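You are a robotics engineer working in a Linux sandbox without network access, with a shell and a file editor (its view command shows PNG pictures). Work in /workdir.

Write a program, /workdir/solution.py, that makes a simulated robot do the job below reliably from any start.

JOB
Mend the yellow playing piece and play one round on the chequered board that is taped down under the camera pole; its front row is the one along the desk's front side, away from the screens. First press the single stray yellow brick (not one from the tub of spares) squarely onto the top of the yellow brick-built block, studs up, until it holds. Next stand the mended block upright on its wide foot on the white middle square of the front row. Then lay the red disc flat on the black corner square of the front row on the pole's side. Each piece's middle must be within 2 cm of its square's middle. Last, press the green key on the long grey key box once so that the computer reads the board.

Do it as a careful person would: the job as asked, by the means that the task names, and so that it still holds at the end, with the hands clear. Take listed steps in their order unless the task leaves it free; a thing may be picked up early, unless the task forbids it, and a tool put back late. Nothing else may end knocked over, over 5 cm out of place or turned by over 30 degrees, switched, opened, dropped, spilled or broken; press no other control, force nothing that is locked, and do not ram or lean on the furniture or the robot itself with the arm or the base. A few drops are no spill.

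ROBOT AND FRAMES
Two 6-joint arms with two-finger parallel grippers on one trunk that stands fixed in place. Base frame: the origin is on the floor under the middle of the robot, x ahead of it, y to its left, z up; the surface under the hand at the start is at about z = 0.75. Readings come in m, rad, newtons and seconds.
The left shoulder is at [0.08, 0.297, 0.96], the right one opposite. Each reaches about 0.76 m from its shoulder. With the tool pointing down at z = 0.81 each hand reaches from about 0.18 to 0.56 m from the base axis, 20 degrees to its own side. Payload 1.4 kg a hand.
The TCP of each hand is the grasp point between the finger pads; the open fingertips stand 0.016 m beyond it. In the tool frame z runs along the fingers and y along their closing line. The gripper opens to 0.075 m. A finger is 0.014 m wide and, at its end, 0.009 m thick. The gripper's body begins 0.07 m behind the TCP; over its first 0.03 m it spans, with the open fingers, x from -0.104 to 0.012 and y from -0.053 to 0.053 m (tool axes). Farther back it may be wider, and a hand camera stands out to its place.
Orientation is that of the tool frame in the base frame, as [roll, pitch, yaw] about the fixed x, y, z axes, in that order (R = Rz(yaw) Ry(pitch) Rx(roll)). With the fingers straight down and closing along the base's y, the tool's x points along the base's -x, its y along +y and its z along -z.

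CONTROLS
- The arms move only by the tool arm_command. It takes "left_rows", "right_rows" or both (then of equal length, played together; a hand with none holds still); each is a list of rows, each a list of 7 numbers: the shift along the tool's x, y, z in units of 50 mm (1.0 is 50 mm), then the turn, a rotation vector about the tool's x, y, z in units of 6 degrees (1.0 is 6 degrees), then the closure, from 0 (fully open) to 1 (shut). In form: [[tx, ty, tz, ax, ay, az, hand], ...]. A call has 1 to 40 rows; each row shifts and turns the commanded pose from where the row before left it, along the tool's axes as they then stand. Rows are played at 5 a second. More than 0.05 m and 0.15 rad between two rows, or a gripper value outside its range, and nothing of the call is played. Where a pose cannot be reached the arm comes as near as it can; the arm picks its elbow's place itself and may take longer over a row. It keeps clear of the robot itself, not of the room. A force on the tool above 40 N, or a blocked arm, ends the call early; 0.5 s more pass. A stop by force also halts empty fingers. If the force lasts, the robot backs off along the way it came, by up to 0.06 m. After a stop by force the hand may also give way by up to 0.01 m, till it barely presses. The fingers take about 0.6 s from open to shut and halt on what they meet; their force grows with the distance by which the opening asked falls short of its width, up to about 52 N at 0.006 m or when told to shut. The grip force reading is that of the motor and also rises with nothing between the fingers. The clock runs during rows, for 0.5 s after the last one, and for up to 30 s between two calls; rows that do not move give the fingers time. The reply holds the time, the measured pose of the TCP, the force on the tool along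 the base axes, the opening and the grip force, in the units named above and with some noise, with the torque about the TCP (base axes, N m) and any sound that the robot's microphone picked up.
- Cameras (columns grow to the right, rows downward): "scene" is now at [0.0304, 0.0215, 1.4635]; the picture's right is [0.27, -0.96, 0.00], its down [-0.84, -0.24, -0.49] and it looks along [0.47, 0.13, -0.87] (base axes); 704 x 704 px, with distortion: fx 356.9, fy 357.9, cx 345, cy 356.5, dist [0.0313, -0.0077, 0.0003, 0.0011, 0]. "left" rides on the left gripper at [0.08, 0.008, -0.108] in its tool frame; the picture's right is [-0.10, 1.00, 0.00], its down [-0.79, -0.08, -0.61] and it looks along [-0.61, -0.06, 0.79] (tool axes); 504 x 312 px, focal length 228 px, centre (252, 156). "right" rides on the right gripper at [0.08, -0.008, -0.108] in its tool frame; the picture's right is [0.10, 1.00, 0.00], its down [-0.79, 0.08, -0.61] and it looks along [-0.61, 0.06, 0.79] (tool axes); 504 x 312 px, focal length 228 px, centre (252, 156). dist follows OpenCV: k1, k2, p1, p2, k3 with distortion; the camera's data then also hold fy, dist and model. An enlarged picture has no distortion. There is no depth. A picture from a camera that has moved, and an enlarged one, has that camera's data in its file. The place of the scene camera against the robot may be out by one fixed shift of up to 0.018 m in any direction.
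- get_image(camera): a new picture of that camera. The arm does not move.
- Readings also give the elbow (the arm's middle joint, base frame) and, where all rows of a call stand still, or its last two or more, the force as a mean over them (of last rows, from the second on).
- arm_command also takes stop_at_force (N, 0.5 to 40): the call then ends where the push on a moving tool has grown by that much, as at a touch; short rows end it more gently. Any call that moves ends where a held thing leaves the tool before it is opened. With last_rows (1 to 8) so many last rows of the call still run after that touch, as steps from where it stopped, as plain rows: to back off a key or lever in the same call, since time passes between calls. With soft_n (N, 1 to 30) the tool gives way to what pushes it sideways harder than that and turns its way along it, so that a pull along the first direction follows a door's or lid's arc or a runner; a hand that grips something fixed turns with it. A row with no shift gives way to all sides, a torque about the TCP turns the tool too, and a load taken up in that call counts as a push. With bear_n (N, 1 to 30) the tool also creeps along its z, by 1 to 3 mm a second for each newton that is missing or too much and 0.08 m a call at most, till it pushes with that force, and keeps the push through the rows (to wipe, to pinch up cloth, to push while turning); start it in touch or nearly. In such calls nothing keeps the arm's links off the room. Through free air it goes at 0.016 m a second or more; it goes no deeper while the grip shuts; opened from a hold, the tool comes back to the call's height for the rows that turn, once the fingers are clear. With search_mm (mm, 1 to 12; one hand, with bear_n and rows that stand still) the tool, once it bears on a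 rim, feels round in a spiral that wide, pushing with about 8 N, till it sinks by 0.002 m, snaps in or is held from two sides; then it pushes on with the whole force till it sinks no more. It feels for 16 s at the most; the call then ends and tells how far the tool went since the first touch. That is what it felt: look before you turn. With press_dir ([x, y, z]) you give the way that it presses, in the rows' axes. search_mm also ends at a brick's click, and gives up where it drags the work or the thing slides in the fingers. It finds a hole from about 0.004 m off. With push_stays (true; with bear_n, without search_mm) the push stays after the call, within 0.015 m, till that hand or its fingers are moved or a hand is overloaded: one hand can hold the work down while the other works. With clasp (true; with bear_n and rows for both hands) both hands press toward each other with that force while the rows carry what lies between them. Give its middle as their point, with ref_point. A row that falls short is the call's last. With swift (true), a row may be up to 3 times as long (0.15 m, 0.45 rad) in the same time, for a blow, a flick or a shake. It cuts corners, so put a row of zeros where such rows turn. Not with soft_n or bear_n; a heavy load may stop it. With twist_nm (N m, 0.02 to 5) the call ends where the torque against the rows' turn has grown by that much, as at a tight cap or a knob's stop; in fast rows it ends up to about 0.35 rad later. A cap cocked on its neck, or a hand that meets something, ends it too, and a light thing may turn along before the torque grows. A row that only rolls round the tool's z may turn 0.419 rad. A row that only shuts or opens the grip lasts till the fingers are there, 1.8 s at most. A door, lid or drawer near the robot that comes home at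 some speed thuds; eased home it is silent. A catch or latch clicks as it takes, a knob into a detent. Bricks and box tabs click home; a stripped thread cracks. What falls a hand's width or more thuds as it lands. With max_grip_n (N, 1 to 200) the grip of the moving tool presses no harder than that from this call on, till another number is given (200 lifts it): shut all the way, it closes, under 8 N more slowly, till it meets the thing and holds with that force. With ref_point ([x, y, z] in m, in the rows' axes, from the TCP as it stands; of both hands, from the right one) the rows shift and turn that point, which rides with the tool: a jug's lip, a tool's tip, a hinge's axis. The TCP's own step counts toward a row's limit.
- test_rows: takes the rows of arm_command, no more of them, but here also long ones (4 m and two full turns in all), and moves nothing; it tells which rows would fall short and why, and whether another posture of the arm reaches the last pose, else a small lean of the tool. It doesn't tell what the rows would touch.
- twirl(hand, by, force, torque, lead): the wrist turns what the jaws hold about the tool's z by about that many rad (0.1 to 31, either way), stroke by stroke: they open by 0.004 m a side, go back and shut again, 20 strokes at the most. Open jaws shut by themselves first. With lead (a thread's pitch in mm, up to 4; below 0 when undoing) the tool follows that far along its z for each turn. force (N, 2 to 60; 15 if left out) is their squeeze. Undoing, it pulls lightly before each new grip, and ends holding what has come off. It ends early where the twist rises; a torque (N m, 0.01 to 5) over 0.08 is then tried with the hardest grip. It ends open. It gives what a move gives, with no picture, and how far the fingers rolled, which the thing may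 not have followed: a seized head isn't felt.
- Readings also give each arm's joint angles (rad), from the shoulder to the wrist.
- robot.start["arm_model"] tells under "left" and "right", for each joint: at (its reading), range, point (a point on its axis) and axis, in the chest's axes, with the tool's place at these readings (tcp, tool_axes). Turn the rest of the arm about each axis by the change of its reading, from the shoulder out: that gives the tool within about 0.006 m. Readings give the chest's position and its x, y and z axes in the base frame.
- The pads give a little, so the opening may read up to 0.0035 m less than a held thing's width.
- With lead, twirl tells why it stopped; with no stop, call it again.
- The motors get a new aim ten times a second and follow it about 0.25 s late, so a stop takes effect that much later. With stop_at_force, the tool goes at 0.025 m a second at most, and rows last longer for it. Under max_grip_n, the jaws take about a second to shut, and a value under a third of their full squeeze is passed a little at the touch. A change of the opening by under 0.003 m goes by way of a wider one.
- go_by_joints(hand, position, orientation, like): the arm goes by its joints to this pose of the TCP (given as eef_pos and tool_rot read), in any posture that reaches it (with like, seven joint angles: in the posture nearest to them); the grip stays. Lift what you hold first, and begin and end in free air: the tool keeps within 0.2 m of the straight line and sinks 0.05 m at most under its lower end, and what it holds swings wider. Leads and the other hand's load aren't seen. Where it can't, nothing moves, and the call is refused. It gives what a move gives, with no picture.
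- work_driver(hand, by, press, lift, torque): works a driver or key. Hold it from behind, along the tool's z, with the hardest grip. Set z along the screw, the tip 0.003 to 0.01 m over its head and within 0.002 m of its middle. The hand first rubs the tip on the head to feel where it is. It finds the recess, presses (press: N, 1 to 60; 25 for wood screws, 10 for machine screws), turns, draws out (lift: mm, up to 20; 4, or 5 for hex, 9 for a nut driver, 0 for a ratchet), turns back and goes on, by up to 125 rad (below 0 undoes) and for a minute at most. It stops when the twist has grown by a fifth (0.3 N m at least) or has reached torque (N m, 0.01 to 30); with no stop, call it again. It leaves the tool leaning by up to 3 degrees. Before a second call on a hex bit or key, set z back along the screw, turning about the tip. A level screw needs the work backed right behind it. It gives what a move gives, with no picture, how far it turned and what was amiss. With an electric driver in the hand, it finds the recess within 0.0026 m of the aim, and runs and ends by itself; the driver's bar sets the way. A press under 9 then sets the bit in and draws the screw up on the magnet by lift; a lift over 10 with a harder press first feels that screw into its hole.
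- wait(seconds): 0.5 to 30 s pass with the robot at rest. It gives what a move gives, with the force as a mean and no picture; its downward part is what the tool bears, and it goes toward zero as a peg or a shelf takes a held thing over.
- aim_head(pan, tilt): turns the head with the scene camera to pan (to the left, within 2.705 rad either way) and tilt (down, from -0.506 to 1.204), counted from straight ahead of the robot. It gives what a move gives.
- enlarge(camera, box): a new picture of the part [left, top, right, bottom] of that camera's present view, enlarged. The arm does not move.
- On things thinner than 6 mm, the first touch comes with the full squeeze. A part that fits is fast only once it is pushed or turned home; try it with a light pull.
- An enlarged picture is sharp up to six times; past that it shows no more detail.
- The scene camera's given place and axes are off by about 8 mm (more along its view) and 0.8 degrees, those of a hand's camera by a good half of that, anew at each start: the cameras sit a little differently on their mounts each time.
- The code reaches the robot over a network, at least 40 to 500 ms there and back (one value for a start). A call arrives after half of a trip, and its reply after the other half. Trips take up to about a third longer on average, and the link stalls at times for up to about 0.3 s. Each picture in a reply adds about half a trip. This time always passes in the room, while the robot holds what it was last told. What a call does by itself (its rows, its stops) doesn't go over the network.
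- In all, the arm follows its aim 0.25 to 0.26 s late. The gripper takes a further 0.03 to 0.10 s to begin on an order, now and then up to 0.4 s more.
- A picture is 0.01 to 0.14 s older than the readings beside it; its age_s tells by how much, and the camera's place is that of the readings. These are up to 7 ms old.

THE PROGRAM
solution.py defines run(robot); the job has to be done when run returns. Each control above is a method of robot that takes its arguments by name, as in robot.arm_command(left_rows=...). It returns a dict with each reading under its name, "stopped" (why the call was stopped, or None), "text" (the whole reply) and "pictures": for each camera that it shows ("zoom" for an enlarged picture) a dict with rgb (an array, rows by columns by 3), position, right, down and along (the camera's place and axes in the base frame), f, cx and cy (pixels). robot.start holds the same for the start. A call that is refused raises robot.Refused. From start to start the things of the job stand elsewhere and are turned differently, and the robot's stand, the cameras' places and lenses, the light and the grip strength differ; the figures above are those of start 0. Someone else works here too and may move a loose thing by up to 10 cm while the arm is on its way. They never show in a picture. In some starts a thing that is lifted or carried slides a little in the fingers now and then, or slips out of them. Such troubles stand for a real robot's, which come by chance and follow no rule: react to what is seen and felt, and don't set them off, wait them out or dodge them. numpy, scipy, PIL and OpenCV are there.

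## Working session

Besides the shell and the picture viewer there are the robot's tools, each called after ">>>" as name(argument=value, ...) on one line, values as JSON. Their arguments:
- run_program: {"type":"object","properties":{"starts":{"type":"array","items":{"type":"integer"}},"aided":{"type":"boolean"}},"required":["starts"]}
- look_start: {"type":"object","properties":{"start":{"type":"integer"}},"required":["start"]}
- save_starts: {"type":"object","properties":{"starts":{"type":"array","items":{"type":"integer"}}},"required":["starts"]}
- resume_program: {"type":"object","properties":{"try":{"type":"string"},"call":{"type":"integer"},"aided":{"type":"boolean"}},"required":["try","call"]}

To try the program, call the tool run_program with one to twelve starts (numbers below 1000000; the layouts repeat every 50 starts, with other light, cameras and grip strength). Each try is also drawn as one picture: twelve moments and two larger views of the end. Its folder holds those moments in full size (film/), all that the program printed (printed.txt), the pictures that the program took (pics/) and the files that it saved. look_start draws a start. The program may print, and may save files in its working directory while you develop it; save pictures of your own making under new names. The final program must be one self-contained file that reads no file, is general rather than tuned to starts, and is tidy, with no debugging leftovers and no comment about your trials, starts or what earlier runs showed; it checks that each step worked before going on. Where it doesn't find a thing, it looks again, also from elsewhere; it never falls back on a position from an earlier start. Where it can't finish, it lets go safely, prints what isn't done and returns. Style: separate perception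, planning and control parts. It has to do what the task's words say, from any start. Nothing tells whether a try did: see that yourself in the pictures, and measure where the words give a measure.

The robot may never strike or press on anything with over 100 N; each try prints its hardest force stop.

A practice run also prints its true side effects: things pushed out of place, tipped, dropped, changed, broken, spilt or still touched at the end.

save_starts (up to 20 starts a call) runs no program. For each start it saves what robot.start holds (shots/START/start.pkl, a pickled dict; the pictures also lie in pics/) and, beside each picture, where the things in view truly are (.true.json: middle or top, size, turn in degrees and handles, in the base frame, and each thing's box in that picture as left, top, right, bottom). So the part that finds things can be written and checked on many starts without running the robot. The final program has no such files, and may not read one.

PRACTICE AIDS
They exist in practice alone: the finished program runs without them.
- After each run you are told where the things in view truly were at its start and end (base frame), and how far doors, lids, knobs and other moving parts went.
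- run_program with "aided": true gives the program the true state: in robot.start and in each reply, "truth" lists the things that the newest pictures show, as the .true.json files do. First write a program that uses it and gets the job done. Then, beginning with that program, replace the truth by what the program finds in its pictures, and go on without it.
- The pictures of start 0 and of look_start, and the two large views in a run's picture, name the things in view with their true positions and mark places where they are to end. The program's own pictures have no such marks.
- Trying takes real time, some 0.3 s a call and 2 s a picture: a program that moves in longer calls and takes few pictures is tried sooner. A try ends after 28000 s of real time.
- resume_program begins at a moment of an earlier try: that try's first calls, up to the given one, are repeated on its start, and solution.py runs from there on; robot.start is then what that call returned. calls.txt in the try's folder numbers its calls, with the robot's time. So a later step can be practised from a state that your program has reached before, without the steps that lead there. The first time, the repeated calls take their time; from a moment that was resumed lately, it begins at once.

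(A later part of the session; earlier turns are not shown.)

```bash
cd /workdir; cat src/d_find.py
```

```text
# ======================================================================================
# Perception: finding the things
# ======================================================================================

SEARCH_RADIUS = 0.9                            # around the robot's base
BLIND_STRIP = 0.205                            # nearer than this, the robot's foot hides things from the head
LOOSE_GAP = 1.25 * MM                          # under a brick that lies on the studs without being pressed home


def is_taped(view, board):
    """Whether strips of tape stick out beside the paper's corners."""
    ends = np.array([[[*(corner[:2] * (PAPER + offset * MM)), 0] for offset in (np.r_[4, -7], np.r_[-7, 4])]
                     for corner in CORNERS[::2]])
    grey = cv2.GaussianBlur(view.rgb.mean(2).astype(np.float32), (0, 0), 1)
    white = np.median(view.values_at(grey, apply(board, PATTERN_POINTS[PATTERN_WHITE > 0])))
    return (view.values_at(grey, apply(board, ends)).min(1) > 0.45 * white).sum() >= 2


def find_taped_board(camera):
    """The taped board's pose, but for quarter turns, or None."""
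    grid = np.arange(-SEARCH_RADIUS, SEARCH_RADIUS, 14 * MM)
    spots = np.array([(x, y, BOARD_LEVEL) for x in grid for y in grid if x > 0.1 and np.hypot(x, y) < SEARCH_RADIUS])
    poses = np.concatenate([[turn(Z * yaw)] * len(spots) for yaw in np.arange(6) * 15 * DEG])
    poses[:, :3, 3] = np.tile(spots, (6, 1))
    scores = pattern_scores(camera.look(), poses)
    while scores.max() > 0.4:
        guess = poses[scores.argmax()]
        scores[np.linalg.norm(poses[:, :3, 3] - guess[:3, 3], axis=1) < 0.12] = 0
        view = camera.look(guess[:3, 3], 0.32)
        merit, board = fit_board(view, guess, 15 * MM)
        if merit > BOARD_MERIT and is_taped(view, board):
            return board
    return None


def find_green_key(camera):
    """The pose of the row of keys that begins with a green one, or None."""
    fits = [(KEY_MERIT, None)]
    for spot in colour_spots(camera.look(), "green", KEY_BOX_LEVEL + KEY_HEIGHT):
        if np.hypot(*spot[:2]) < SEARCH_RADIUS:
            view = camera.look(spot, 0.2)
            guesses = [shift(spot - Z * KEY_HEIGHT) @ turn(Z * yaw) for yaw in np.arange(0, 360, 3) * DEG]
            fits.append(EdgeFitter(view).search(KEYS, guesses, 6 * MM))
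    return max(fits, key=lambda fit: fit[0])[1]


def facing_front(board, keys):
    """The board turned so that its rows run along the desk, like the keys, and row -1 is in front."""
    back = np.cross(Z, keys[:3, 0])
    back *= np.sign(back @ board[:3, 3])
    return max((board @ turn(Z * quarter * np.pi / 2) for quarter in range(4)), key=lambda pose: pose[:3, 0] @ back)


def find_pole(view, board):
    """The foot of the dark upright pole beside the board, in the board's frame, or None."""
    feet = np.r_[np.arange(-0.2, -0.11, 2 * MM), np.arange(0.11, 0.2, 2 * MM)][:, None] * Y
    axes = apply(board, feet)[:, None] + np.linspace(0.04, 0.36, 60)[:, None] * Z
    across = unit(np.cross(axes - view.origin, Z))
    light = np.log(view.rgb.mean(2).astype(np.float32) + 10)
    left, core_left, core, core_right, right = (view.values_at(light, axes + across * offset * MM)
                                                for offset in (-17, -6, 0, 6, 17))
    ridge = np.clip(np.minimum(left, right) - np.median([core_left, core, core_right], 0), -0.3, 0.5).mean(1)
    return feet[ridge.argmax()] if ridge.max() > 0.2 else None


def is_on_board(spot, board):
    return (abs(apply(inverse(board), spot)[:2]) < PAPER + 20 * MM).all()


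def put_on_desk(view, piece, pose, board):
    """The pose turned about the camera and moved along the line of sight until the piece rests on desk or board."""
    resting = piece.settled(pose, np.zeros(3))
    middle = apply(turned_about(pose, difference(resting, pose)[3:], view.origin), piece.middle)
    level = BOARD_LEVEL if is_on_board(middle, board) else DESK_LEVEL
    height, sight = apply(resting, piece.middle)[2], middle - view.origin
    return piece.resting(resting, middle + sight * (level + height - middle[2]) / sight[2] - Z * height)


def lies_alone(view, spot, board):
    """Whether a spot is on the board or has bare desk around it, not the wall of a tub or a panel."""
    if is_on_board(spot, board):
        return True
    grey = view.rgb.min(2).astype(np.float32)
    black, white = np.percentile(view.values_at(grey, apply(board, PATTERN_POINTS)), [30, 85])
    around = view.values_at(grey, spot + circle(36) * np.arange(8, 76, 2)[:, None, None] * MM)
    return (around.max(0) < black + 0.15 * (white - black)).mean() > 1 / 3


def in_plain_sight(view, spot, board):
    return spot[0] > BLIND_STRIP and np.hypot(*spot[:2]) < SEARCH_RADIUS and lies_alone(view, spot, board)


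def in_blind_strip(view, spot, board):
    return spot[0] < BLIND_STRIP + 40 * MM and level_distance(spot, view.origin) < 0.3


def find_pieces(camera, board, wanted):
    """The poses of the loose pieces, by piece, at the spots in view that are wanted."""
    whole, fits = camera.look(), []
    for colour, pieces in (("yellow", (BRICK, BLOCK, MENDED)), ("red", (DISC,))):
        for spot in colour_spots(whole, colour, DESK_LEVEL + 10 * MM):
            if wanted(whole, spot, board):
                view = camera.look(spot, 0.12)
                for piece in pieces:
                    guesses = piece.resting_poses(spot - Z * 10 * MM)
                    pose, evidence = fit_piece(view, piece, guesses, 30 * MM, camera.tilt_error)
                    if pose is not None and abs(apply(pose, piece.corners)[:, 2].min() - DESK_LEVEL) < 35 * MM:
                        fits.append((evidence, piece, put_on_desk(view, piece, pose, board)))
    found = {}
    for _, piece, pose in sorted(fits, key=lambda fit: -fit[0]):
        middle = apply(pose, piece.middle)
        taken = any(other is piece or {other, piece} == {BLOCK, MENDED} or
                    other.colour == piece.colour and level_distance(middle, apply(place, other.middle)) < 17 * MM
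                    for other, place in found.items())
        if not taken:
            found[piece] = pose
    return found


def sight_piece(camera, piece, expected, hidden=()):
    """A piece's pose as a hand camera sees it within some centimetres of a rough pose, or None."""
    middle = apply(expected, piece.middle)
    spots = colour_spots(camera.look(hidden=hidden), piece.colour, middle[2])
    for spot in sorted(spots, key=lambda spot: level_distance(spot, middle)):
        if level_distance(spot, middle) < 70 * MM:
            view = camera.look(spot, 0.1, hidden)
            guesses = [shift(spot - middle + unit(spot - view.origin) * depth) @ turned_about(expected, Z * yaw, middle)
                       for yaw in steps_within(min(20 * DEG, piece.symmetry), 10 * DEG)
                       for depth in steps_within(32 * MM, 8 * MM)]
            pose, _ = fit_piece(view, piece, guesses, 20 * MM, tilt=4 * DEG, depth=5 * MM)
            if pose is not None:
                return pose
    return None


def shows_tilt(piece, pose, eye):
    """A disc that is seen square on looks the same when it is tilted a little."""
    return piece is not DISC or unit(eye - pose[:3, 3]) @ pose[:3, 2] < np.cos(16 * DEG)


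def track_piece(camera, piece, expected, hidden=(), radius=8 * MM):
    """A piece's pose as a hand camera sees it close to where it was last seen, or None."""
    view = camera.look(apply(expected, piece.middle), piece.span + 8 * MM, hidden)
    tilt = 3 * DEG if shows_tilt(piece, expected, view.origin) else 0
    return fit_piece(view, piece, [expected], radius, tilt, depth=4 * MM)[0]


def squared(piece, hold, axis):
    """A hold as it is when the pads lie flat on the piece."""
    line = hold[:3, :3] @ axis
    return turned_about(hold, np.cross(line, Y * np.sign(line[1])), apply(hold, piece.middle))


def gauge_hold(camera, tool, piece, grasp):
    """How a piece sits in the fingers, as its pose in the tool frame, or None if it is not seen there."""
    is_askew = lambda hold: piece is not DISC and abs(hold[1, :3] @ grasp.axis) < np.cos(7 * DEG)
    holds = [squared(piece, grasp.hold, grasp.axis)] + [grasp.hold] * int(is_askew(grasp.hold))
    near, far = ([tool @ turned_about(hold, Y * angle, Z * 10 * MM) for hold in holds for angle in angles]
                 for angles in (steps_within(6 * DEG, 3 * DEG), steps_within(48 * DEG, 6 * DEG)))
    view = camera.look(apply(tool @ grasp.hold, piece.middle), piece.span + 14 * MM)
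    edges = EdgeFitter(view)
    fits = [edges.search(piece, near, 3 * MM)]
    if fits[0][0] < 0.7:
        slid, _ = fit_piece(view, piece, far, 14 * MM, tilt=3 * DEG, depth=4 * MM)
        fits += [] if slid is None else [(edges.score(piece, slid) - 0.04, slid)]
    for score, pose in sorted(fits, key=lambda fit: -fit[0]):
        hold = inverse(tool) @ pose
        if score > HELD_MERIT and abs(apply(hold, piece.middle)[1]) < 4 * MM:
            return hold if is_askew(hold) and is_askew(grasp.hold) else squared(piece, hold, grasp.axis)
    return None


def gauge_seat(camera, brick, block, seat):
    """The block's pose and how far off its seat the brick is that rests on it, or None.

    Depth is the least sure part of a fit, so it is taken from the fact that the two touch.
    """
    view = camera.look(apply(block, MENDED.middle), MENDED.span + 8 * MM)
    score, brick = EdgeFitter(view).search(BRICK, [brick], 2 * MM)
    view.hide(BRICK.placed(brick))
    block, _ = fit_piece(view, BLOCK, [block], 8 * MM, tilt=3 * DEG, depth=4 * MM)
    if block is None or score < HELD_MERIT:
        return None
    placed, eye = inverse(block @ seat) @ brick, apply(inverse(block @ seat), view.origin)
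    depth_error = eye * (placed[2, 3] - LOOSE_GAP) / eye[2]
    return block @ seat @ shift(depth_error) @ inverse(seat), difference(shift(-depth_error) @ placed, np.eye(4))


def sight_keys(camera, expected):
    """The pose of the row of keys as a hand camera sees it near a rough pose, or None."""
    cap = apply(expected, Z * KEY_HEIGHT)
    for spot in colour_spots(camera.look(), "green", cap[2]):
        if level_distance(spot, cap) < 70 * MM:
            view = camera.look(spot + expected[:3, 0] * KEY_PITCH / 2, 0.12)
            guesses = poses_around(KEYS, shift(spot - cap) @ expected, view.origin, 4 * DEG, 6 * DEG, 24 * MM)
            merit, keys = EdgeFitter(view).search(KEYS, guesses, 5 * MM)
            if merit > KEY_MERIT:
                return keys
    return None
```

```bash
cd /workdir; cat src/e_chain.py src/f_plan.py
```

```text
# ======================================================================================
# Planning
# ======================================================================================

MOVING_JOINTS = [0, 1, 3, 4, 5, 6]
JOINT_STIFFNESS = np.array([80, 80, 80, 10, 10, 10])      # N m / rad
FINGERS_DOWN = turn(Y * np.pi)


def tool_pose(position, yaw, lean=0.0):
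    """Fingers down with the hand camera behind; a lean points the fingers forward."""
    return shift(position) @ turn(Z * yaw) @ turn(-Y * lean) @ FINGERS_DOWN


class Chain:
    """The kinematics of one arm: a turret, three parallel joints and two at the wrist."""

    def __init__(self, start, side):
        model = start["arm_model"][side]
        chest = frame(np.array(start["chest axes"]).T, start["chest position"])
        self.rest = np.array(model["at"])[MOVING_JOINTS]
        self.low, self.high = np.array(model["range"])[MOVING_JOINTS].T
        self.points = apply(chest, np.array(model["point"])[MOVING_JOINTS])
        self.axes = unit(np.array(model["axis"])[MOVING_JOINTS] @ chest[:3, :3].T)
        self.tool = chest @ frame(np.array(model["tool_axes"]).T, model["tcp"])
        self.tool[:3, :3] = Rotation.from_matrix(self.tool[:3, :3]).as_matrix()
        self.turret, shoulder, elbow, forearm_end, hand_joint, roll_joint = self.points
        wrist = hand_joint + self.axes[4] * dot(roll_joint - hand_joint, self.axes[4])
        self.wrist_in_tool = apply(inverse(self.tool), wrist)
        outward, mirror = np.cross(self.axes[1], Z), -np.sign(self.axes[0, 2])
        self.senses = np.array([mirror, 1, 1, 1, mirror, mirror])
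        flat = lambda vector: dot(vector, outward) + 1j * dot(vector, Z)
        self.shoulder = flat(shoulder - self.turret)
        self.wrist_link = flat(wrist - forearm_end) / flat(mirror * self.axes[4])
        self.hinge_length = np.linalg.norm(hand_joint - wrist)
        self.upper_arm, self.forearm = abs(flat(elbow - shoulder)), abs(flat(forearm_end - elbow))
        self.zero = self.rest - self.senses * self._link_angles(self.tool)

    def forward(self, angles):
        """The tool's pose and the Jacobian."""
        axes, origin = np.eye(3), np.zeros(3)
        places, directions = np.zeros((2, 6, 3))
        for i, (point, axis) in enumerate(zip(self.points, self.axes)):
            places[i], directions[i] = axes @ point + origin, axes @ axis
            axes = axes @ rotation(axis * (angles[i] - self.rest[i]))
            origin = places[i] - axes @ point
        pose = frame(axes, origin) @ self.tool
        return pose, np.r_[np.cross(directions, pose[:3, 3] - places).T, directions.T]

    def _wrist(self, poses):
        """The wrist's place from the turret, the axis of the parallel joints and that of the wrist's hinge."""
        wrist = poses[..., :3, :3] @ self.wrist_in_tool + poses[..., :3, 3] - self.turret
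        across = unit(np.cross(Z, wrist))
        return wrist, across, unit(np.cross(poses[..., :3, 2], across))

    def housings(self, poses):
        """The middles of the two motor housings at the wrist, for each tool pose."""
        wrist, across, hinge = self._wrist(poses)
        offsets = hinge * self.hinge_length, np.cross(hinge, across) * abs(self.wrist_link)
        return np.stack([self.turret + wrist + offset for offset in offsets], -2)

    def _link_angles(self, poses):
        wrist, across, hinge = self._wrist(poses)
        outward, back, camera_side = np.cross(across, Z), -poses[..., :3, 2], poses[..., :3, 0]
        flat = lambda vector: dot(vector, outward) + 1j * dot(vector, Z)
        reach = flat(wrist) - self.wrist_link * flat(hinge) - self.shoulder
        cosine = (abs(reach) ** 2 - self.upper_arm ** 2 - self.forearm ** 2) / (2 * self.upper_arm * self.forearm)
        bend = np.arccos(np.clip(cosine, -1, 1))
        upper = np.angle(reach) + np.angle(self.upper_arm + self.forearm * np.exp(1j * bend))
        return np.stack([-np.arctan2(outward[..., 1], outward[..., 0]), -upper, bend,
                         upper - bend - np.angle(flat(hinge)), -np.arcsin(np.clip(dot(back, across), -1, 1)),
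                         np.arctan2(dot(camera_side, np.cross(hinge, back)), -dot(camera_side, hinge))], -1)

    def solve(self, poses):
        """Joint angles for any number of tool poses; out of reach, the elbow is straight."""
        return self.senses * self._link_angles(poses) + self.zero

    def slack(self, poses):
        """How far, in radians, the most cramped joint stays from its limit or from a straight elbow."""
        angles = self.solve(poses)
        room = np.minimum(angles - self.low, self.high - angles)
        room[..., 2] = np.minimum(room[..., 2], (angles[..., 2] - self.zero[2] - 0.2) / 2)
        return room.min(-1)


FINGERTIP = 16 * MM                            # beyond the TCP
HOUSING_RADIUS = 56 * MM                       # of the motors at the wrist, with a margin
FINGER_PLAY = 7 * MM                           # left open on each side of a piece
TIP_HEIGHTS = {BRICK: 4.5 * MM, BLOCK: 15 * MM, MENDED: 19 * MM, DISC: 0.0}
LEANS = np.arange(-10, 56, 5) * DEG
ROUGH_LEANS, ROUGH_SKEWS = np.arange(-30, 56, 10) * DEG, steps_within(14 * DEG, 14 * DEG)
AMPLE_SLACK, AMPLE_ROOM = 0.35, 14 * MM
EASY_SPOT = (0.32, 0.1)
FAIR_MERIT = 0.8                               # of a transfer that needs no piece to be moved aside first
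RIGHTING_TURN = 75 * DEG                       # as far as the gripper can tip a piece; it falls the rest of the way
PLACING_TOLERANCE = 14 * MM

Obstacle = namedtuple("Obstacle", "pose size")
Grasp = namedtuple("Grasp", "hold axis width cost")          # hold: the piece's pose in the tool frame
Transfer = namedtuple("Transfer", "merit piece side grasp goal")

ROBOT_FOOT = Obstacle(shift([0, 0, 0.75]), np.array([0.33, 1.0, 0.28]))      # the arms keep out of this box


def raised(tool, height):
    """A tool pose moved up. At the robot's foot, which overhangs the desk, it backs out along the fingers."""
    backs_out = tool[0, 3] < BLIND_STRIP + 10 * MM and tool[0, 2] < 0
    return shift(height * (tool[:3, 2] / tool[2, 2] if backs_out else Z)) @ tool


def gripper_points(opening):
    """Points on the outside of the fingers, the gripper's body and the hand camera, and on its line of sight."""
    edges = [((5, 0, 15), (8, 0, -50)), ((7, 9, 12), (8, 24, -50)),
             ((-5, 0, 15), (-96, 0, -48)), ((-7, 9, 12), (-96, 20, -48))]
    finger = np.concatenate([np.linspace(*edge, 8) for edge in edges]) * MM + Y * opening / 2
    body = list(itertools.product(np.linspace(-104, 12, 6), np.linspace(-53, 53, 5), (-65, -100)))
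    camera = CORNERS * [20, 28, 12] @ rotation(-Y * 38 * DEG).T + [87, 0, -117]
    sight = np.linspace([25, 0, -34], [80, 0, -108], 6)
    return np.r_[finger, finger * [1, -1, 1], np.r_[body, camera, sight] * MM]


def piece_obstacles(piece, pose):
    boxes = piece.boxes or [(piece.middle, np.r_[2 * DISC_RADIUS, 2 * DISC_RADIUS, DISC_HEIGHT])]
    return [Obstacle(pose @ shift(middle + Z * MM), size + Z * 2 * MM) for middle, size in boxes]


def board_obstacles(board, pole):
    """The pole with its flange, and the screens behind the board."""
    return [Obstacle(board @ shift(pole), np.array([0.022, 0.022, 1.0])),
            Obstacle(board @ shift(pole), np.array([0.045, 0.045, 0.05])),
            Obstacle(board @ shift([0.21, 0, 0]), np.array([0.2, 0.8, 1.0]))]


def key_box_obstacle(keys):
    return Obstacle(keys @ shift([0.076, 0, -0.02]), np.array([0.2, 0.08, 0.04]))


def clearance(chain, tools, points, obstacles):
    """For each tool pose, the least distance of the tool's points and the wrist from the obstacles,
    and of the points behind the fingers from the desk."""
    placed = np.concatenate([apply(tools, points), chain.housings(tools)], -2)
    radii = np.r_[np.zeros(len(points)), HOUSING_RADIUS, HOUSING_RADIUS]
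    room = placed[..., np.flatnonzero(points[:, 2] < -45 * MM), 2].min(-1) - DESK_LEVEL
    for pose, size in obstacles:
        beyond = abs(apply(inverse(pose), placed)) - size / 2
        distance = np.linalg.norm(np.maximum(beyond, 0), axis=-1) + np.minimum(beyond.max(-1), 0)
        room = np.minimum(room, (distance - radii).min(-1))
    return room


def comfort(chain, tools, opening, obstacles):
    """1 or more where the joints and the gripper have ample room, below 0 where they have none."""
    values = chain.slack(tools) / AMPLE_SLACK
    near = values > 0
    if near.any():
        room = clearance(chain, tools[near], gripper_points(opening), obstacles)
        values[near] = np.minimum(values[near], room / AMPLE_ROOM)
    return values


def grasps_of(piece, pose, rough):
    """The ways of pinching a resting piece, the tool leaning about its closing line.

    Rough ones lean far back or are a little askew, which is good enough for moving it aside.
    """
    corners = apply(pose, piece.corners)
    bottom, top = corners[:, 2].min(), corners[:, 2].max()
    tips = bottom + (TIP_HEIGHTS[piece] if is_upright(pose) else 2 * MM)
    pinch = apply(pose, Z * max(piece.height / 2, piece.height - BRICK_SIZE[2]))
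    contact = FINGERTIP - min(top - tips, 20 * MM) / 2
    leans, skews = ROUGH_LEANS if rough else LEANS, ROUGH_SKEWS if rough and piece is not DISC else [0]
    for (axis, width), flip, lean, skew in itertools.product(piece.widths, (-1, 1), leans, skews):
        line = pose[:3, :3] @ axis
        if abs(line[2]) < 0.35:
            tool = tool_pose(pinch, heading(line) + flip * np.pi / 2 + skew, lean) @ shift(-Z * contact)
            tool[2, 3] = tips + FINGERTIP * np.cos(lean) + 3 * MM * abs(np.sin(lean))
            yield Grasp(inverse(tool) @ pose, axis, width, 0.2 * abs(lean) + abs(skew))


def plan_transfer(chains, piece, pose, grasps, goals, costs, obstacles, goal_obstacles, tried):
    """The arm, the grasp and the goal with which a piece is moved most comfortably, or None.

    Of two that are about as good, it is the one less like the transfers that were tried before.
    """
    transfers = []
    for grasp in grasps:
        opening, to_tool = grasp.width + 2 * FINGER_PLAY, inverse(grasp.hold)
        for side, chain in chains.items():
            pick = comfort(chain, (pose @ to_tool)[None], opening, obstacles)[0]
            if pick > 0:
                place = comfort(chain, goals @ to_tool, opening - 4 * MM, goal_obstacles)
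                merits = np.minimum(np.minimum(pick, place), 1) + 0.1 * (np.tanh(pick) + np.tanh(place))
                repeats = sum(old.side == side and old.grasp.hold[1, :3] @ grasp.hold[1, :3] > 0.8 for old in tried)
                merits = np.where(place > 0, merits - costs - grasp.cost - 0.1 * min(repeats, 3), -np.inf)
                if place.max() > 0:
                    transfers.append(Transfer(merits.max(), piece, side, grasp, goals[merits.argmax()]))
    return max(transfers, key=lambda transfer: transfer.merit, default=None)


def goals_on_block(block):
    """The brick's two poses on top of the block."""
    return np.array([block @ shift(Z * BLOCK.height) @ turn(Z * yaw) for yaw in (0, np.pi)]), 0.0


def goals_on_square(square, offsets):
    """Poses near a square's middle, and costs that grow with the distance from the first offset."""
    options = list(itertools.product(offsets, np.arange(0, 360, 15) * DEG))
    goals = np.array([square @ shift(offset) @ turn(Z * yaw) for offset, yaw in options])
    return goals, np.array([np.linalg.norm(offset - offsets[0]) / (80 * MM) for offset, _ in options])


def righted(pose):
    """A piece's attitude after it has been tipped towards upright."""
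    axis = unit(np.cross(pose[:3, 2], Z)) if pose[2, 2] > -0.9 else pose[:3, 0]
    return turn(axis * RIGHTING_TURN) @ frame(pose[:3, :3])


def goals_on_desk(piece, attitude, spots):
    """Poses on free spots, and costs that favour the spots easiest to work at."""
    options = list(itertools.product(spots, np.arange(0, 360, 30) * DEG))
    goals = np.array([piece.resting(turn(Z * yaw) @ attitude, spot) for spot, yaw in options])
    return goals, np.array([3 * level_distance(spot, EASY_SPOT) for spot, _ in options])


class Layout:
    """Where the things on the desk are, and the transfers that can be planned among them."""

    def __init__(self, chains):
        self.chains = chains
        self.board = self.pole = self.keys = None
        self.pieces, self.tried = {}, defaultdict(list)

    def after(self, transfer):
        """The layout that a transfer would leave."""
        layout = copy.copy(self)
        layout.pieces = {**self.pieces, transfer.piece: transfer.goal}
        return layout

    def obstacles(self, *left_out):
        fixed = [] if self.pole is None else board_obstacles(self.board, self.pole)
        if self.keys is not None and KEYS not in left_out:
            fixed.append(key_box_obstacle(self.keys))
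        loose = [box for piece, pose in self.pieces.items() if piece not in left_out
                 for box in piece_obstacles(piece, pose)]
        return [ROBOT_FOOT, *fixed, *loose]

    def square(self, piece):
        """The middle of the square in the front row on which a piece belongs."""
        column = np.sign(self.pole[1]) if piece is DISC else 0
        return self.board @ shift([-SQUARE[0], column * SQUARE[1], 0])

    def is_placed(self, piece):
        pose = self.pieces.get(piece)
        return (pose is not None and is_upright(pose) and
                level_distance(pose[:3, 3], self.square(piece)[:3, 3]) < PLACING_TOLERANCE)

    def free_spots(self, piece):
        """Spots in front of the board that are well away from the other pieces."""
        spots = apply(self.board, list(itertools.product(np.arange(-0.32, -0.17, 0.035), np.arange(-0.3, 0.16, 0.05),
                                                         [DESK_LEVEL - BOARD_LEVEL])))
        others = [pose[:3, 3] for other, pose in self.pieces.items() if other is not piece]
        return [spot for spot in spots if all(level_distance(spot, other) > 0.1 for other in others)]

    def transfer(self, piece, goals, costs, *landing_on, rough=False):
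        pose = self.pieces[piece]
        return plan_transfer(self.chains, piece, pose, grasps_of(piece, pose, rough), goals, costs,
                             self.obstacles(piece), self.obstacles(piece, *landing_on), self.tried[piece])

    def to_goal(self, piece):
        """The transfer of a piece to where it belongs: the brick on the block, the others on their squares."""
        if piece is BRICK:
            return self.transfer(BRICK, *goals_on_block(self.pieces[BLOCK]), BLOCK)
        apart = np.sign(self.pole[1]) * Y * (1 if piece is DISC else -1)
        offsets = np.array([3 * apart, 3 * apart - 6 * X, 6 * apart]) * MM
        return self.transfer(piece, *goals_on_square(self.square(piece), offsets))

    def to_free_spot(self, piece):
        """The transfer that moves a piece aside. One that has fallen over is tipped up on the way if it can be."""
        pose, spots = self.pieces[piece], self.free_spots(piece)
        attitudes = [frame(pose[:3, :3])] if is_upright(pose) else [righted(pose), frame(pose[:3, :3])]
        transfers = (self.transfer(piece, *goals_on_desk(piece, attitude, spots), rough=True) for attitude in attitudes)
        return next(filter(None, transfers), None)

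    def next_transfer(self, piece):
        """The transfer of a piece to its goal, or one that has to prepare for it. Also tells whether it is the former."""
        involved = (BLOCK, BRICK) if piece is BRICK else (piece,)
        for other in involved:
            if not is_upright(self.pieces[other]):
                return self.to_free_spot(other), False
        merit = lambda transfer: -1 if transfer is None else min(transfer.merit, 1)
        direct = self.to_goal(piece)
        if merit(direct) < FAIR_MERIT:
            moves = [move for move in map(self.to_free_spot, involved) if move is not None]
            prospects = [merit(self.after(move).to_goal(piece)) + 0.1 * merit(move) for move in moves]
            if moves and (direct is None or max(prospects) > merit(direct) + 0.3):
                return moves[np.argmax(prospects)], False
        return direct, True


def plan_key_press(chains, cap, obstacles):
    """The arm and the tool pose that put the shut fingertips on a key's cap."""
    options = list(itertools.product(np.arange(0, 360, 10) * DEG, LEANS[LEANS >= 0]))
    tools = np.array([tool_pose(cap, yaw, lean) @ shift([-3 * MM * bool(lean), 0, -FINGERTIP])
                      for yaw, lean in options])
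    plans = []
    for side, chain in chains.items():
        values = comfort(chain, tools, 0, obstacles)
        merits = np.minimum(values, 1) + 0.1 * np.tanh(values) - 0.2 * np.array(options)[:, 1]
        merits -= 0.05 * abs(chain.solve(tools)[:, -1])
        plans.append((merits.max(), side, tools[merits.argmax()]))
    return max(plans, key=lambda plan: plan[0])


def straight_way(start, goal, step):
    """Poses on the line to a goal, a row apart."""
    way = difference(goal, start)
    count = int(np.ceil(max(np.linalg.norm(way[:3]) / step, np.linalg.norm(way[3:]) / 0.1, 1)))
    return [displaced(start, way * (i + 1) / count) for i in range(count)]


def plan_route(chain, start, goal, points, obstacles):
    """Waypoints to a goal. They follow the joints, raised or drawn in as far as the obstacles ask."""
    shares = np.linspace(0, 1, int(abs(chain.solve(goal) - chain.solve(start)).max() / 0.06) + 3)
    direct = np.array([chain.forward(chain.solve(start) * (1 - s) + chain.solve(goal) * s)[0] for s in shares])
    direct[[0, -1]] = start, goal
    wanted = min(25 * MM, clearance(chain, direct[[0, -1]], points, obstacles).min() - 2 * MM)
    inward = unit((chain.turret - direct[:, :3, 3]) * [1, 1, 0]) * np.sqrt(np.sin(np.pi * shares).clip(0))[:, None]
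    routes = []
    for lift, pull in sorted(itertools.product((0, 0.02, 0.05, 0.08), (0, 0.04, 0.08)), key=sum):
        route = direct.copy()
        heights = np.maximum([start[2, 3], goal[2, 3]], min(start[2, 3], goal[2, 3]) + lift)
        route[:, 2, 3] = np.interp(shares, [0, 1], heights)
        route[:, :3, 3] += inward * pull
        routes.append((min(clearance(chain, route, points, obstacles).min(), wanted), [*route, goal]))
    return max(routes, key=lambda option: option[0])[1]
```

```bash
cd /workdir; cat src/g_arm.py
```

```text
# ======================================================================================
# Control
# ======================================================================================

FULL_OPENING = 75 * MM
ROW_SHIFT, ROW_TURN = 50 * MM, 6 * DEG
DEAD_BANDS = np.array([0.012, 0.02, 0.02, 0.016, 0.014, 0.016])      # rad that a command turns before its joint does


class Setback(Exception):
    """A step went wrong; after a fresh look it can be tried again."""


def required(value, complaint):
    if value is None:
        raise Setback(complaint)
    return value


class Link:
    """The robot together with its latest readings."""

    def __init__(self, robot):
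        self.robot = robot
        self.readings = robot.start

    def act(self, control, **arguments):
        try:
            self.readings = getattr(self.robot, control)(**arguments)
        except self.robot.Refused as refusal:
            raise Setback(f"{control} was refused: {refusal}") from refusal
        return self.readings

    def heard(self, sound):
        return sound in self.readings.get("heard", "")

    def picture(self, camera, box=None):
        if box is None:
            return self.robot.get_image(camera=camera)["pictures"][camera]
        return self.robot.enlarge(camera=camera, box=[float(edge) for edge in box])["pictures"]["zoom"]


class Camera:
    """A camera whose `pose` and `hidden` solids the subclass supplies."""

    def __init__(self, link, name):
        self.link, self.name = link, name
        self.lens = link.robot.start["pictures"][name]

    def look(self, point=None, span=None, hidden=()):
        """The whole view or, if asked, an enlarged one of so much around a point."""
        box = None
        if point is not None:
            whole = View(self.lens, self.pose)
            half = np.clip(span * whole.scale_at(point) / whole.size[1], 1 / 6, 1) * whole.size / 2
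            middle = np.clip(whole.project(point) + 0.5, half, whole.size - half)
            box = np.clip([middle - half, middle + half], 0, whole.size).ravel()
        return View(self.link.picture(self.name, box), self.pose, [*self.hidden, *hidden])


class HeadCamera(Camera):
    """The scene camera on the robot's head."""

    hidden, tilt_error = (), 0.0

    def __init__(self, link):
        super().__init__(link, "scene")
        self.correction = np.eye(4)

    @property
    def pose(self):
        return View.stated_pose(self.lens) @ self.correction

    def aim(self, pan, tilt):
        self.link.act("aim_head", pan=pan, tilt=tilt)
        self.lens = self.link.picture(self.name)

    def calibrate(self, board):
        """Corrects the camera's pose so that a board it has seen lies level and at its known height."""
        seen_from = self.pose
        fix = turned_about(np.eye(4), np.cross(board[:3, 2], Z), seen_from[:3, 3])
        fix = shift(seen_from[:3, 2] * (BOARD_LEVEL - (fix @ board)[2, 3]) / seen_from[2, 2]) @ fix
        self.correction = self.correction @ inverse(seen_from) @ fix @ seen_from
        return fix @ board


class HandCamera(Camera):
    """The camera on a gripper, its mount calibrated against the fingers."""

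    tilt_error = 4 * DEG

    def __init__(self, arm):
        super().__init__(arm.link, arm.side)
        self.arm = arm
        self.mount = calibrate_mount(self.lens, arm.pose, arm.opening)

    @property
    def pose(self):
        return self.arm.pose @ self.mount

    @property
    def hidden(self):
        return gripper_solids(self.arm.pose, self.arm.opening)


class Arm:
    """One arm with its gripper and hand camera."""

    def __init__(self, link, side):
        self.link, self.side = link, side
        self.chain = Chain(link.robot.start, side)
        self.command, self.closure = self.pose, 0.0
        self.camera = HandCamera(self)
        self.run_lag, self.free_force = None, 0.0

    def _reading(self, name):
        return np.array(self.link.readings[f"{self.side}_{name}"], float)

    @property
    def pose(self):
        return frame(Rotation.from_euler("xyz", self._reading("tool_rot")).as_matrix(), self._reading("eef_pos"))

    @property
    def opening(self):
        return float(self._reading("opening"))

    @property
    def jacobian(self):
        return self.chain.forward(self._reading("joint angles")[MOVING_JOINTS])[1]

    @property
    def lag(self):
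        """The step from the tool to its command."""
        return difference(self.command, self.pose)

    @property
    def force(self):
        """The upward force on the tool, with the joints' friction in it."""
        averaged = f"{self.side}_mean force" in self.link.readings
        return self._reading("mean force" if averaged else "wrist_force")[2]

    def follow(self, poses, opening=None, **options):
        """Plays one row to each pose."""
        if opening is not None:
            self.closure = float(np.clip(1 - opening / FULL_OPENING, 0, 1))
        for first in range(0, len(poses), 40):
            way = [self.command, *poses[first:first + 40]]
            steps = [inverse(a) @ b for a, b in zip(way, way[1:])]
            rows = [np.r_[step[:3, 3] / ROW_SHIFT, rotvec(step[:3, :3]) / ROW_TURN, self.closure].tolist()
                    for step in steps]
            reply = self.link.act("arm_command", **{f"{self.side}_rows": rows}, **options)
            self.command = way[-1]
            if reply["stopped"] or "out of reach" in reply["text"]:
                self.command, self.run_lag = self.pose, None
                raise Setback(reply["stopped"] or f"the {self.side} arm cannot go there")

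    def move(self, *goals, step=25 * MM, **options):
        """Goes in straight lines from goal to goal and comes to rest."""
        poses = [self.command]
        for goal in goals:
            poses += straight_way(poses[-1], goal, step)
        self.follow(poses[1:] + poses[-1:] * 2, **options)

    def travel(self, goal, obstacles, load=np.zeros((0, 3)), **options):
        """Goes to a goal, keeping the gripper and the corners of its load clear of the obstacles."""
        points, self.run_lag = np.r_[gripper_points(self.opening), load], None
        self.move(*plan_route(self.chain, self.command, goal, points, obstacles), step=35 * MM, **options)

    def rise(self, height, step=10 * MM):
        """Goes up from where the tool is, past the joints' friction."""
        self.move(raised(self.pose, height + 5 * MM), step=step)

    def sink(self, depth, step=5 * MM):
        self.move(shift(-Z * depth) @ self.command, step=step)

    def set_opening(self, opening, **options):
        self.follow([self.command] * 2, opening=opening, **options)

    def let_go(self):
        """Opens the fingers a little if they are shut on something."""
        if self.closure == 1 and self.opening > 2 * MM:
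            self.set_opening(self.opening + FINGER_PLAY + 2 * MM)

    def run_in(self, goal, tolerance=2 * MM, tries=2):
        """Comes to rest on a goal, every joint arriving from the same side as in a move straight down.
        The joints' friction then leaves a steady lag, which the command makes up for."""
        gain = 0.55
        if self.run_lag is None:
            self.move(displaced(shift(Z * 4 * MM) @ goal, self.lag), step=15 * MM)
            self.run_lag, gain = self.lag, 1.0
        rates = np.linalg.solve(self.jacobian, np.r_[-Z, 0, 0, 0])
        sides = np.where(abs(rates) > 0.3, np.sign(rates), 1)
        retreat = -self.jacobian @ (rates * 6 * MM + sides * DEAD_BANDS)
        retreat[2] = max(retreat[2], 10 * MM)
        for _ in range(tries):
            aim = displaced(goal, self.run_lag)
            self.move(*(displaced(aim, retreat * share) for share in (1, 1, 0.6, 0.3, 0.1, 0)))
            self.run_lag, gain = self.run_lag + gain * (self.lag - self.run_lag), 0.55
            miss = difference(goal, self.pose)
            if np.hypot(*miss[:2]) < tolerance and abs(miss[2]) < 2 * MM and np.linalg.norm(miss[3:]) < 1 * DEG:
                break
        self.free_force = self.force

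    def touch_down(self, gap, limit=16 * MM):
        """After a run-in, sinks by the gap and then by small steps until something holds the tool up.
        It then takes back the part of the command that only presses."""
        self.sink(gap, step=3 * MM)
        for _ in np.arange(0, limit, 2 * MM):
            excess = self.run_lag[2] - self.lag[2]
            if excess > 2.5 * MM:
                return self.sink(-excess)
            self.sink(2 * MM)
        raise Setback("the hand met nothing on its way down")

    def press(self, force):
        """Pushes straight down until a force is reached or a snap is heard.
        The joints' springs are stretched no other way."""
        for _ in range(4):
            missing = force - (self.force - self.free_force)
            if missing < 1:
                break
            torques = self.jacobian.T @ np.r_[-Z * missing, 0, 0, 0]
            self.move(displaced(self.command, self.jacobian @ (torques / JOINT_STIFFNESS)), step=10 * MM)
            if self.link.heard("snap"):
                break

    def tap(self, gap):
        """After a run-in, sinks by the gap and then by small steps until a key clicks. Returns whether one did."""
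        for depth in [gap] + [2 * MM] * 8:
            self.sink(depth, step=3 * MM)
            if self.link.heard("click"):
                return True
        return False
```

```bash
cd /workdir; cat src/h_job.py
```

```text
LOOK_HEIGHT, CARRY_HEIGHT = 60 * MM, 35 * MM
FIRM_GRIP, GENTLE_GRIP = 200, 20                               # N
BRICK_FORCES = (14, 16, 17, 17, 17, 17)                        # N; bricks come apart under much more
KEY_FORCE = 5                                                  # N


class Carrier:
    """Picks up one piece with one arm, carries it and sets it down."""

    def __init__(self, arm, piece, grasp):
        self.arm, self.piece, self.grasp = arm, piece, grasp
        self.refuge = None                     # while the piece is held: where to set it down after a setback

    @property
    def pose(self):
        """The pose of the piece in the fingers."""
        return self.arm.pose @ self.grasp.hold

    @property
    def holding(self):
        return self.refuge is not None and self.arm.opening > self.grasp.width - 5 * MM

    def tool_for(self, pose):
        return pose @ inverse(self.grasp.hold)

    def sight(self, pose, obstacles):
        """Brings the open fingers over the piece and returns its pose as the hand camera sees it."""
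        arm, piece = self.arm, self.piece
        height = LOOK_HEIGHT - TIP_HEIGHTS[piece] * is_upright(pose)
        tool = raised(self.tool_for(pose), height)
        if not shows_tilt(piece, pose, (tool @ arm.camera.mount)[:3, 3]):
            tool = tool @ shift(Y * 90 * MM * np.sign(tool[:3, 1] @ (arm.chain.turret - tool[:3, 3])))
        arm.travel(tool, obstacles, opening=self.grasp.width + 2 * FINGER_PLAY)
        pose = required(sight_piece(arm.camera, piece, pose), f"the {piece.name} is not where it was")
        arm.move(raised(self.tool_for(pose), height))
        return pose

    def track(self, pose):
        return required(track_piece(self.arm.camera, self.piece, pose), f"the {self.piece.name} is not where it was")

    def straddle(self, pose):
        """Lowers the open fingers on either side of the piece, watching it. Returns its pose."""
        arm, piece = self.arm, self.piece
        up = piece.settled(pose, np.zeros(3))[2, :3]
        depth = ((piece.corners - apply(inverse(self.grasp.hold), Z * FINGERTIP)) @ up).max()
        for _ in range(3):
            arm.run_in(self.tool_for(pose @ shift(up * (depth + 7 * MM))), 1.5 * MM)
            pose = self.track(pose)
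            offset = (inverse(pose) @ self.pose)[:3, 3]
            miss = np.linalg.norm(np.cross(offset, up))
            if miss < 2.5 * MM:
                break
        if miss > FINGER_PLAY - 2 * MM:
            raise Setback(f"the fingers do not come over the {piece.name}")
        arm.sink(offset @ up)
        pose = self.track(pose)
        arm.sink(max((inverse(pose) @ self.pose)[:3, 3] @ up, 0))
        return pose

    def pick_up(self, pose, obstacles, refuge=None):
        pose = self.straddle(self.sight(pose, obstacles))
        self.arm.set_opening(0, max_grip_n=FIRM_GRIP if self.piece is BRICK else GENTLE_GRIP)
        if abs(self.arm.opening - self.grasp.width) > 5 * MM:
            raise Setback(f"the fingers missed the {self.piece.name}")
        self.refuge = pose if refuge is None else refuge
        self.arm.rise(CARRY_HEIGHT)
        self.check_hold()

    def check_hold(self):
        """Measures anew how the piece sits in the fingers, where it may have slid."""
        if not self.holding:
            raise Setback(f"the {self.piece.name} slipped out of the fingers")
        hold = gauge_hold(self.arm.camera, self.arm.pose, self.piece, self.grasp)
        self.grasp = self.grasp._replace(hold=required(hold, f"the {self.piece.name} is askew in the fingers"))

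    def carry_over(self, goal, obstacles, height=CARRY_HEIGHT):
        self.arm.travel(shift(Z * height) @ self.tool_for(goal), obstacles, apply(self.grasp.hold, self.piece.corners))
        self.check_hold()

    def set_down(self, goal, doubt=0.0):
        """Sets the piece down at a goal whose height may be off by `doubt`."""
        self.arm.run_in(self.tool_for(shift(Z * (6 * MM + doubt)) @ goal))
        self.arm.touch_down(self.pose[2, 3] - goal[2, 3] - doubt, 16 * MM + 2 * doubt)
        self.release()

    def release(self):
        self.refuge = None
        self.arm.let_go()
        self.arm.rise(LOOK_HEIGHT)

    def give_up(self, obstacles):
        """Sets a piece that is still held down on its refuge."""
        self.arm.rise(20 * MM)
        if self.holding:
            self.arm.travel(raised(self.tool_for(self.refuge), 45 * MM), obstacles,
                            apply(self.grasp.hold, self.piece.corners))
            self.set_down(self.refuge, 20 * MM)
        else:
            self.release()


class Mender:
    """Sets the held brick on the block's studs and presses it home."""

    HOVER, TOLERANCE = 4.5 * MM, 0.8 * MM
    SIGHT_BIAS = 1.6 * MM                      # by which a block that the brick half hides is seen too high

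    def __init__(self, carrier, block, seat):
        self.carrier, self.arm, self.block, self.seat = carrier, carrier.arm, block, seat
        self.correction = np.zeros(6)

    @property
    def gap(self):
        """The height of the brick over its seat."""
        return (inverse(self.block @ self.seat) @ self.carrier.pose)[2, 3]

    def over_seat(self, height):
        return self.carrier.tool_for(self.block @ self.seat @ displaced(shift(Z * height), self.correction))

    def track_block(self, height=0.0):
        """Finds the block anew, up to about so much higher than it was."""
        seen = track_piece(self.arm.camera, BLOCK, shift(Z * height) @ self.block, BRICK.placed(self.carrier.pose),
                           8 * MM + height)
        sight = apply(required(seen, "the block is not where it was"), Z * BLOCK.height) - self.arm.camera.pose[:3, 3]
        self.block = shift(sight * self.SIGHT_BIAS / max(-sight[2], 0.4 * np.linalg.norm(sight))) @ seen

    def approach(self, obstacles):
        """Carries the brick to just beyond the block, where it hides less of it, and then over it."""
        beyond = -unit(self.over_seat(0)[:3, 0] * [1, 1, 0]) * 10 * MM
        self.carrier.carry_over(shift(beyond) @ self.block @ self.seat, obstacles, 25 * MM)
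        seen = sight_piece(self.arm.camera, BLOCK, self.block, BRICK.placed(self.carrier.pose))
        self.block = required(seen, "the block is not where it was")
        self.arm.run_in(self.over_seat(12 * MM))
        self.carrier.check_hold()
        self.track_block()

    def seat_brick(self):
        """Lowers the brick onto the block, again and again, until it lands squarely on the studs."""
        for attempt in range(10):
            self.arm.run_in(self.over_seat(self.HOVER), 0.7 * MM, 3)
            self.track_block()
            if level_distance(self.over_seat(self.gap)[:3, 3], self.arm.pose[:3, 3]) > 1.2 * MM:
                continue
            self.arm.sink(self.gap + 2 * MM, step=2 * MM)
            seen = gauge_seat(self.arm.camera, self.carrier.pose, self.block, self.seat)
            self.block, offset = required(seen, "the block is not in sight")
            limits = np.array([3 * MM, 3 * MM, 0, 0, 0, 2 * DEG])
            self.correction -= 0.4 * np.clip(offset, -limits, limits)
            slack = 1 + attempt / 15
            if np.hypot(*offset[:2]) < slack * self.TOLERANCE and abs(offset[5]) < slack * 1.5 * DEG:
                return
            self.arm.rise(8 * MM, step=5 * MM)
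            self.carrier.check_hold()
            self.track_block()
        raise Setback("the brick does not sit on the studs")

    def press_home(self):
        """Presses, then lifts the brick a little and looks whether the block comes along."""
        for force in BRICK_FORCES:
            self.seat_brick()
            seated, standing = self.arm.command, self.block
            self.arm.press(force)
            self.arm.move(seated, step=10 * MM)
            self.arm.rise(13 * MM, step=5 * MM)
            self.carrier.check_hold()
            self.track_block(6 * MM)
            if self.gap < 3.5 * MM:
                return self.carrier.set_down(standing @ self.seat)
        raise Setback("the brick does not hold")


VIEWPOINTS = [(0.0, 1.0, 0.38), (0.5, 0.95, 0.38), (-0.5, 0.95, 0.38), (0.0, 1.2, 0.25)]   # pan, tilt, hands' y
STRIP_VIEWPOINTS = [("left", 0.2), ("left", 0.04), ("right", -0.2), ("right", -0.04)]      # arm, hand's y
MOST_STEPS = 16


class Job:
    """Looks at the desk, does the first step that is still open, and looks again."""

    def __init__(self, robot):
        self.link = Link(robot)
        self.head = HeadCamera(self.link)
        self.arms = {side: Arm(self.link, side) for side in ("left", "right")}
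        self.layout = Layout({side: arm.chain for side, arm in self.arms.items()})
        self.carrier = None
        self.brick_holds = self.key_pressed = False

    def park(self, aside=VIEWPOINTS[0][2], leaving=None):
        """Takes the hands up and out of the head camera's way."""
        for arm in self.arms.values():
            y = np.sign(arm.chain.turret[1]) * aside
            goal = tool_pose([0.26, y, 0.97], np.arctan2(y - arm.chain.turret[1], 0.2))
            if arm.side != leaving and np.linalg.norm(difference(goal, arm.command)) > 0.01:
                arm.travel(goal, self.layout.obstacles())

    def head_views(self, viewpoints=VIEWPOINTS):
        for pan, tilt, aside in viewpoints:
            self.park(aside)
            self.head.aim(pan, tilt)
            yield self.head

    def strip_views(self):
        """Has the hand cameras look along the robot's foot."""
        for side, y in STRIP_VIEWPOINTS:
            self.park(leaving=side)
            self.arms[side].travel(tool_pose([0.26, y, 0.88], -np.sign(y) * np.pi / 2), self.layout.obstacles(),
                                   opening=FULL_OPENING)
            yield self.arms[side].camera

    def search(self, find, complaint):
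        """What `find` gives from the first of the head's viewpoints at which it gives anything."""
        finds = (find(camera) for camera in self.head_views())
        return required(next((found for found in finds if found is not None), None), complaint)

    def survey(self):
        """Finds the board, its front row, the pole and the green key."""
        layout = self.layout
        board = self.head.calibrate(self.search(find_taped_board, "the taped board was not found"))
        layout.keys = self.search(find_green_key, "the green key was not found")
        layout.board = facing_front(board, layout.keys)
        layout.pole = self.search(lambda camera: find_pole(camera.look(), layout.board), "the pole was not found")

    def inspect(self):
        """Finds the loose pieces as they lie now, from as many viewpoints as it takes."""
        found = {}
        for camera in itertools.chain(self.head_views(VIEWPOINTS[:1]), self.strip_views(),
                                      self.head_views(VIEWPOINTS[1:])):
            seen = find_pieces(camera, self.layout.board, in_plain_sight if camera is self.head else in_blind_strip)
            found = {**seen, **found}
            whole = [pieces for pieces in ((BRICK, BLOCK, DISC), (MENDED, DISC)) if found.keys() >= set(pieces)]
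            if whole:
                pieces = self.layout.pieces = {piece: found[piece] for piece in whole[0]}
                break
        else:
            raise Setback("not all of the pieces were found")
        self.brick_holds &= MENDED in pieces
        if MENDED in pieces and not self.brick_holds:
            block = pieces.pop(MENDED)
            pieces.update({BLOCK: block, BRICK: block @ shift(Z * BLOCK.height)})

    def work_on(self, piece):
        """Takes a piece to its goal or, where that needs preparing, moves a piece aside."""
        layout = self.layout
        transfer, final = layout.next_transfer(piece)
        required(transfer, f"the {piece.name} cannot be taken to its place")
        layout.tried[transfer.piece].append(transfer)
        self.park(leaving=transfer.side)
        self.carrier = Carrier(self.arms[transfer.side], transfer.piece, transfer.grasp)
        self.carrier.pick_up(layout.pieces[transfer.piece], layout.obstacles(), None if final else transfer.goal)
        if not final:
            self.carrier.carry_over(transfer.goal, layout.obstacles(transfer.piece))
            self.carrier.set_down(transfer.goal, 20 * MM)
        elif piece is BRICK:
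            self.mend(transfer.goal)
        else:
            self.place(transfer.goal)

    def mend(self, goal):
        block = self.layout.pieces[BLOCK]
        mender = Mender(self.carrier, block, inverse(block) @ goal)
        mender.approach(self.layout.obstacles(BRICK))
        mender.press_home()
        self.brick_holds = True

    def place(self, goal):
        """Sets the held piece on the board as the hand camera sees it."""
        carrier, piece, board = self.carrier, self.carrier.piece, self.layout.board
        on_board = inverse(board) @ goal
        others = [solid for other, pose in self.layout.pieces.items() if other is not piece
                  for solid in other.placed(pose)]
        carrier.carry_over(goal, self.layout.obstacles(piece))
        for spread in (15 * MM, 4 * MM):
            view = carrier.arm.camera.look(hidden=piece.placed(carrier.pose) + others)
            merit, board = fit_board(view, board, spread)
            if merit < BOARD_MERIT:
                raise Setback("the hand camera does not see the board")
            carrier.arm.move(carrier.tool_for(shift(Z * 25 * MM) @ board @ on_board))
        carrier.check_hold()
        carrier.set_down(board @ on_board)

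    def press_key(self):
        layout = self.layout
        layout.keys = keys = self.search(find_green_key, "the green key was not found")
        merit, side, tool = plan_key_press(layout.chains, apply(keys, Z * KEY_HEIGHT), layout.obstacles(KEYS))
        if merit < 0:
            raise Setback("the green key is out of reach")
        arm, on_keys = self.arms[side], inverse(keys) @ tool
        arm.travel(shift(Z * LOOK_HEIGHT) @ tool, layout.obstacles(), opening=0, max_grip_n=GENTLE_GRIP)
        for height in np.array([30, 10, 10, 10, 10]) * MM:
            keys = required(sight_keys(arm.camera, keys), "the green key is not where it was")
            offset = (inverse(keys) @ arm.pose - on_keys)[:3, 3]
            if np.hypot(*offset[:2]) < 3.5 * MM and offset[2] < 18 * MM:
                break
            arm.run_in(keys @ shift(Z * height) @ on_keys)
        else:
            raise Setback("the fingertips do not come over the green key")
        self.key_pressed = arm.tap(offset[2])
        if not self.key_pressed:
            raise Setback("the green key did not click")
        arm.press(KEY_FORCE)
        arm.rise(LOOK_HEIGHT + 20 * MM)

    def open_steps(self):
        """The steps that are not done, each with the call that does it."""
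        steps = [("press the brick onto the block", lambda: self.work_on(BRICK), self.brick_holds),
                 ("stand the block on its square", lambda: self.work_on(MENDED), self.layout.is_placed(MENDED)),
                 ("lay the disc on its square", lambda: self.work_on(DISC), self.layout.is_placed(DISC)),
                 ("press the green key", self.press_key, self.key_pressed)]
        return [(name, call) for name, call, done in steps if not done]

    def recover(self):
        """Sets down anything held and lifts the hands off the desk."""
        if self.carrier is not None and self.carrier.refuge is not None:
            self.carrier.give_up(self.layout.obstacles(self.carrier.piece))
        for arm in self.arms.values():
            arm.let_go()
            if arm.pose[2, 3] < DESK_LEVEL + 0.08:
                arm.rise(LOOK_HEIGHT)

    def advance(self):
        """Does the first step that is still open. Returns whether there is more to do."""
        self.recover()
        if self.layout.pole is None:
            self.survey()
        self.inspect()
        steps = self.open_steps()
        if not steps or self.key_pressed:
            return False
        steps[0][1]()
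        return True

    def withdraw(self):
        self.recover()
        self.park()


def persist(action, rounds):
    """Repeats an action, through setbacks, until it has no more to do or the rounds are used up."""
    for _ in range(rounds):
        try:
            if not action():
                return
        except Setback as setback:
            print(f"Setback: {setback}")


def run(robot):
    job = Job(robot)
    persist(job.advance, MOST_STEPS)
    persist(job.withdraw, 3)
    left = [name for name, _ in job.open_steps()]
    print("Not done: " + "; ".join(left) if left else "All steps are done.")
```

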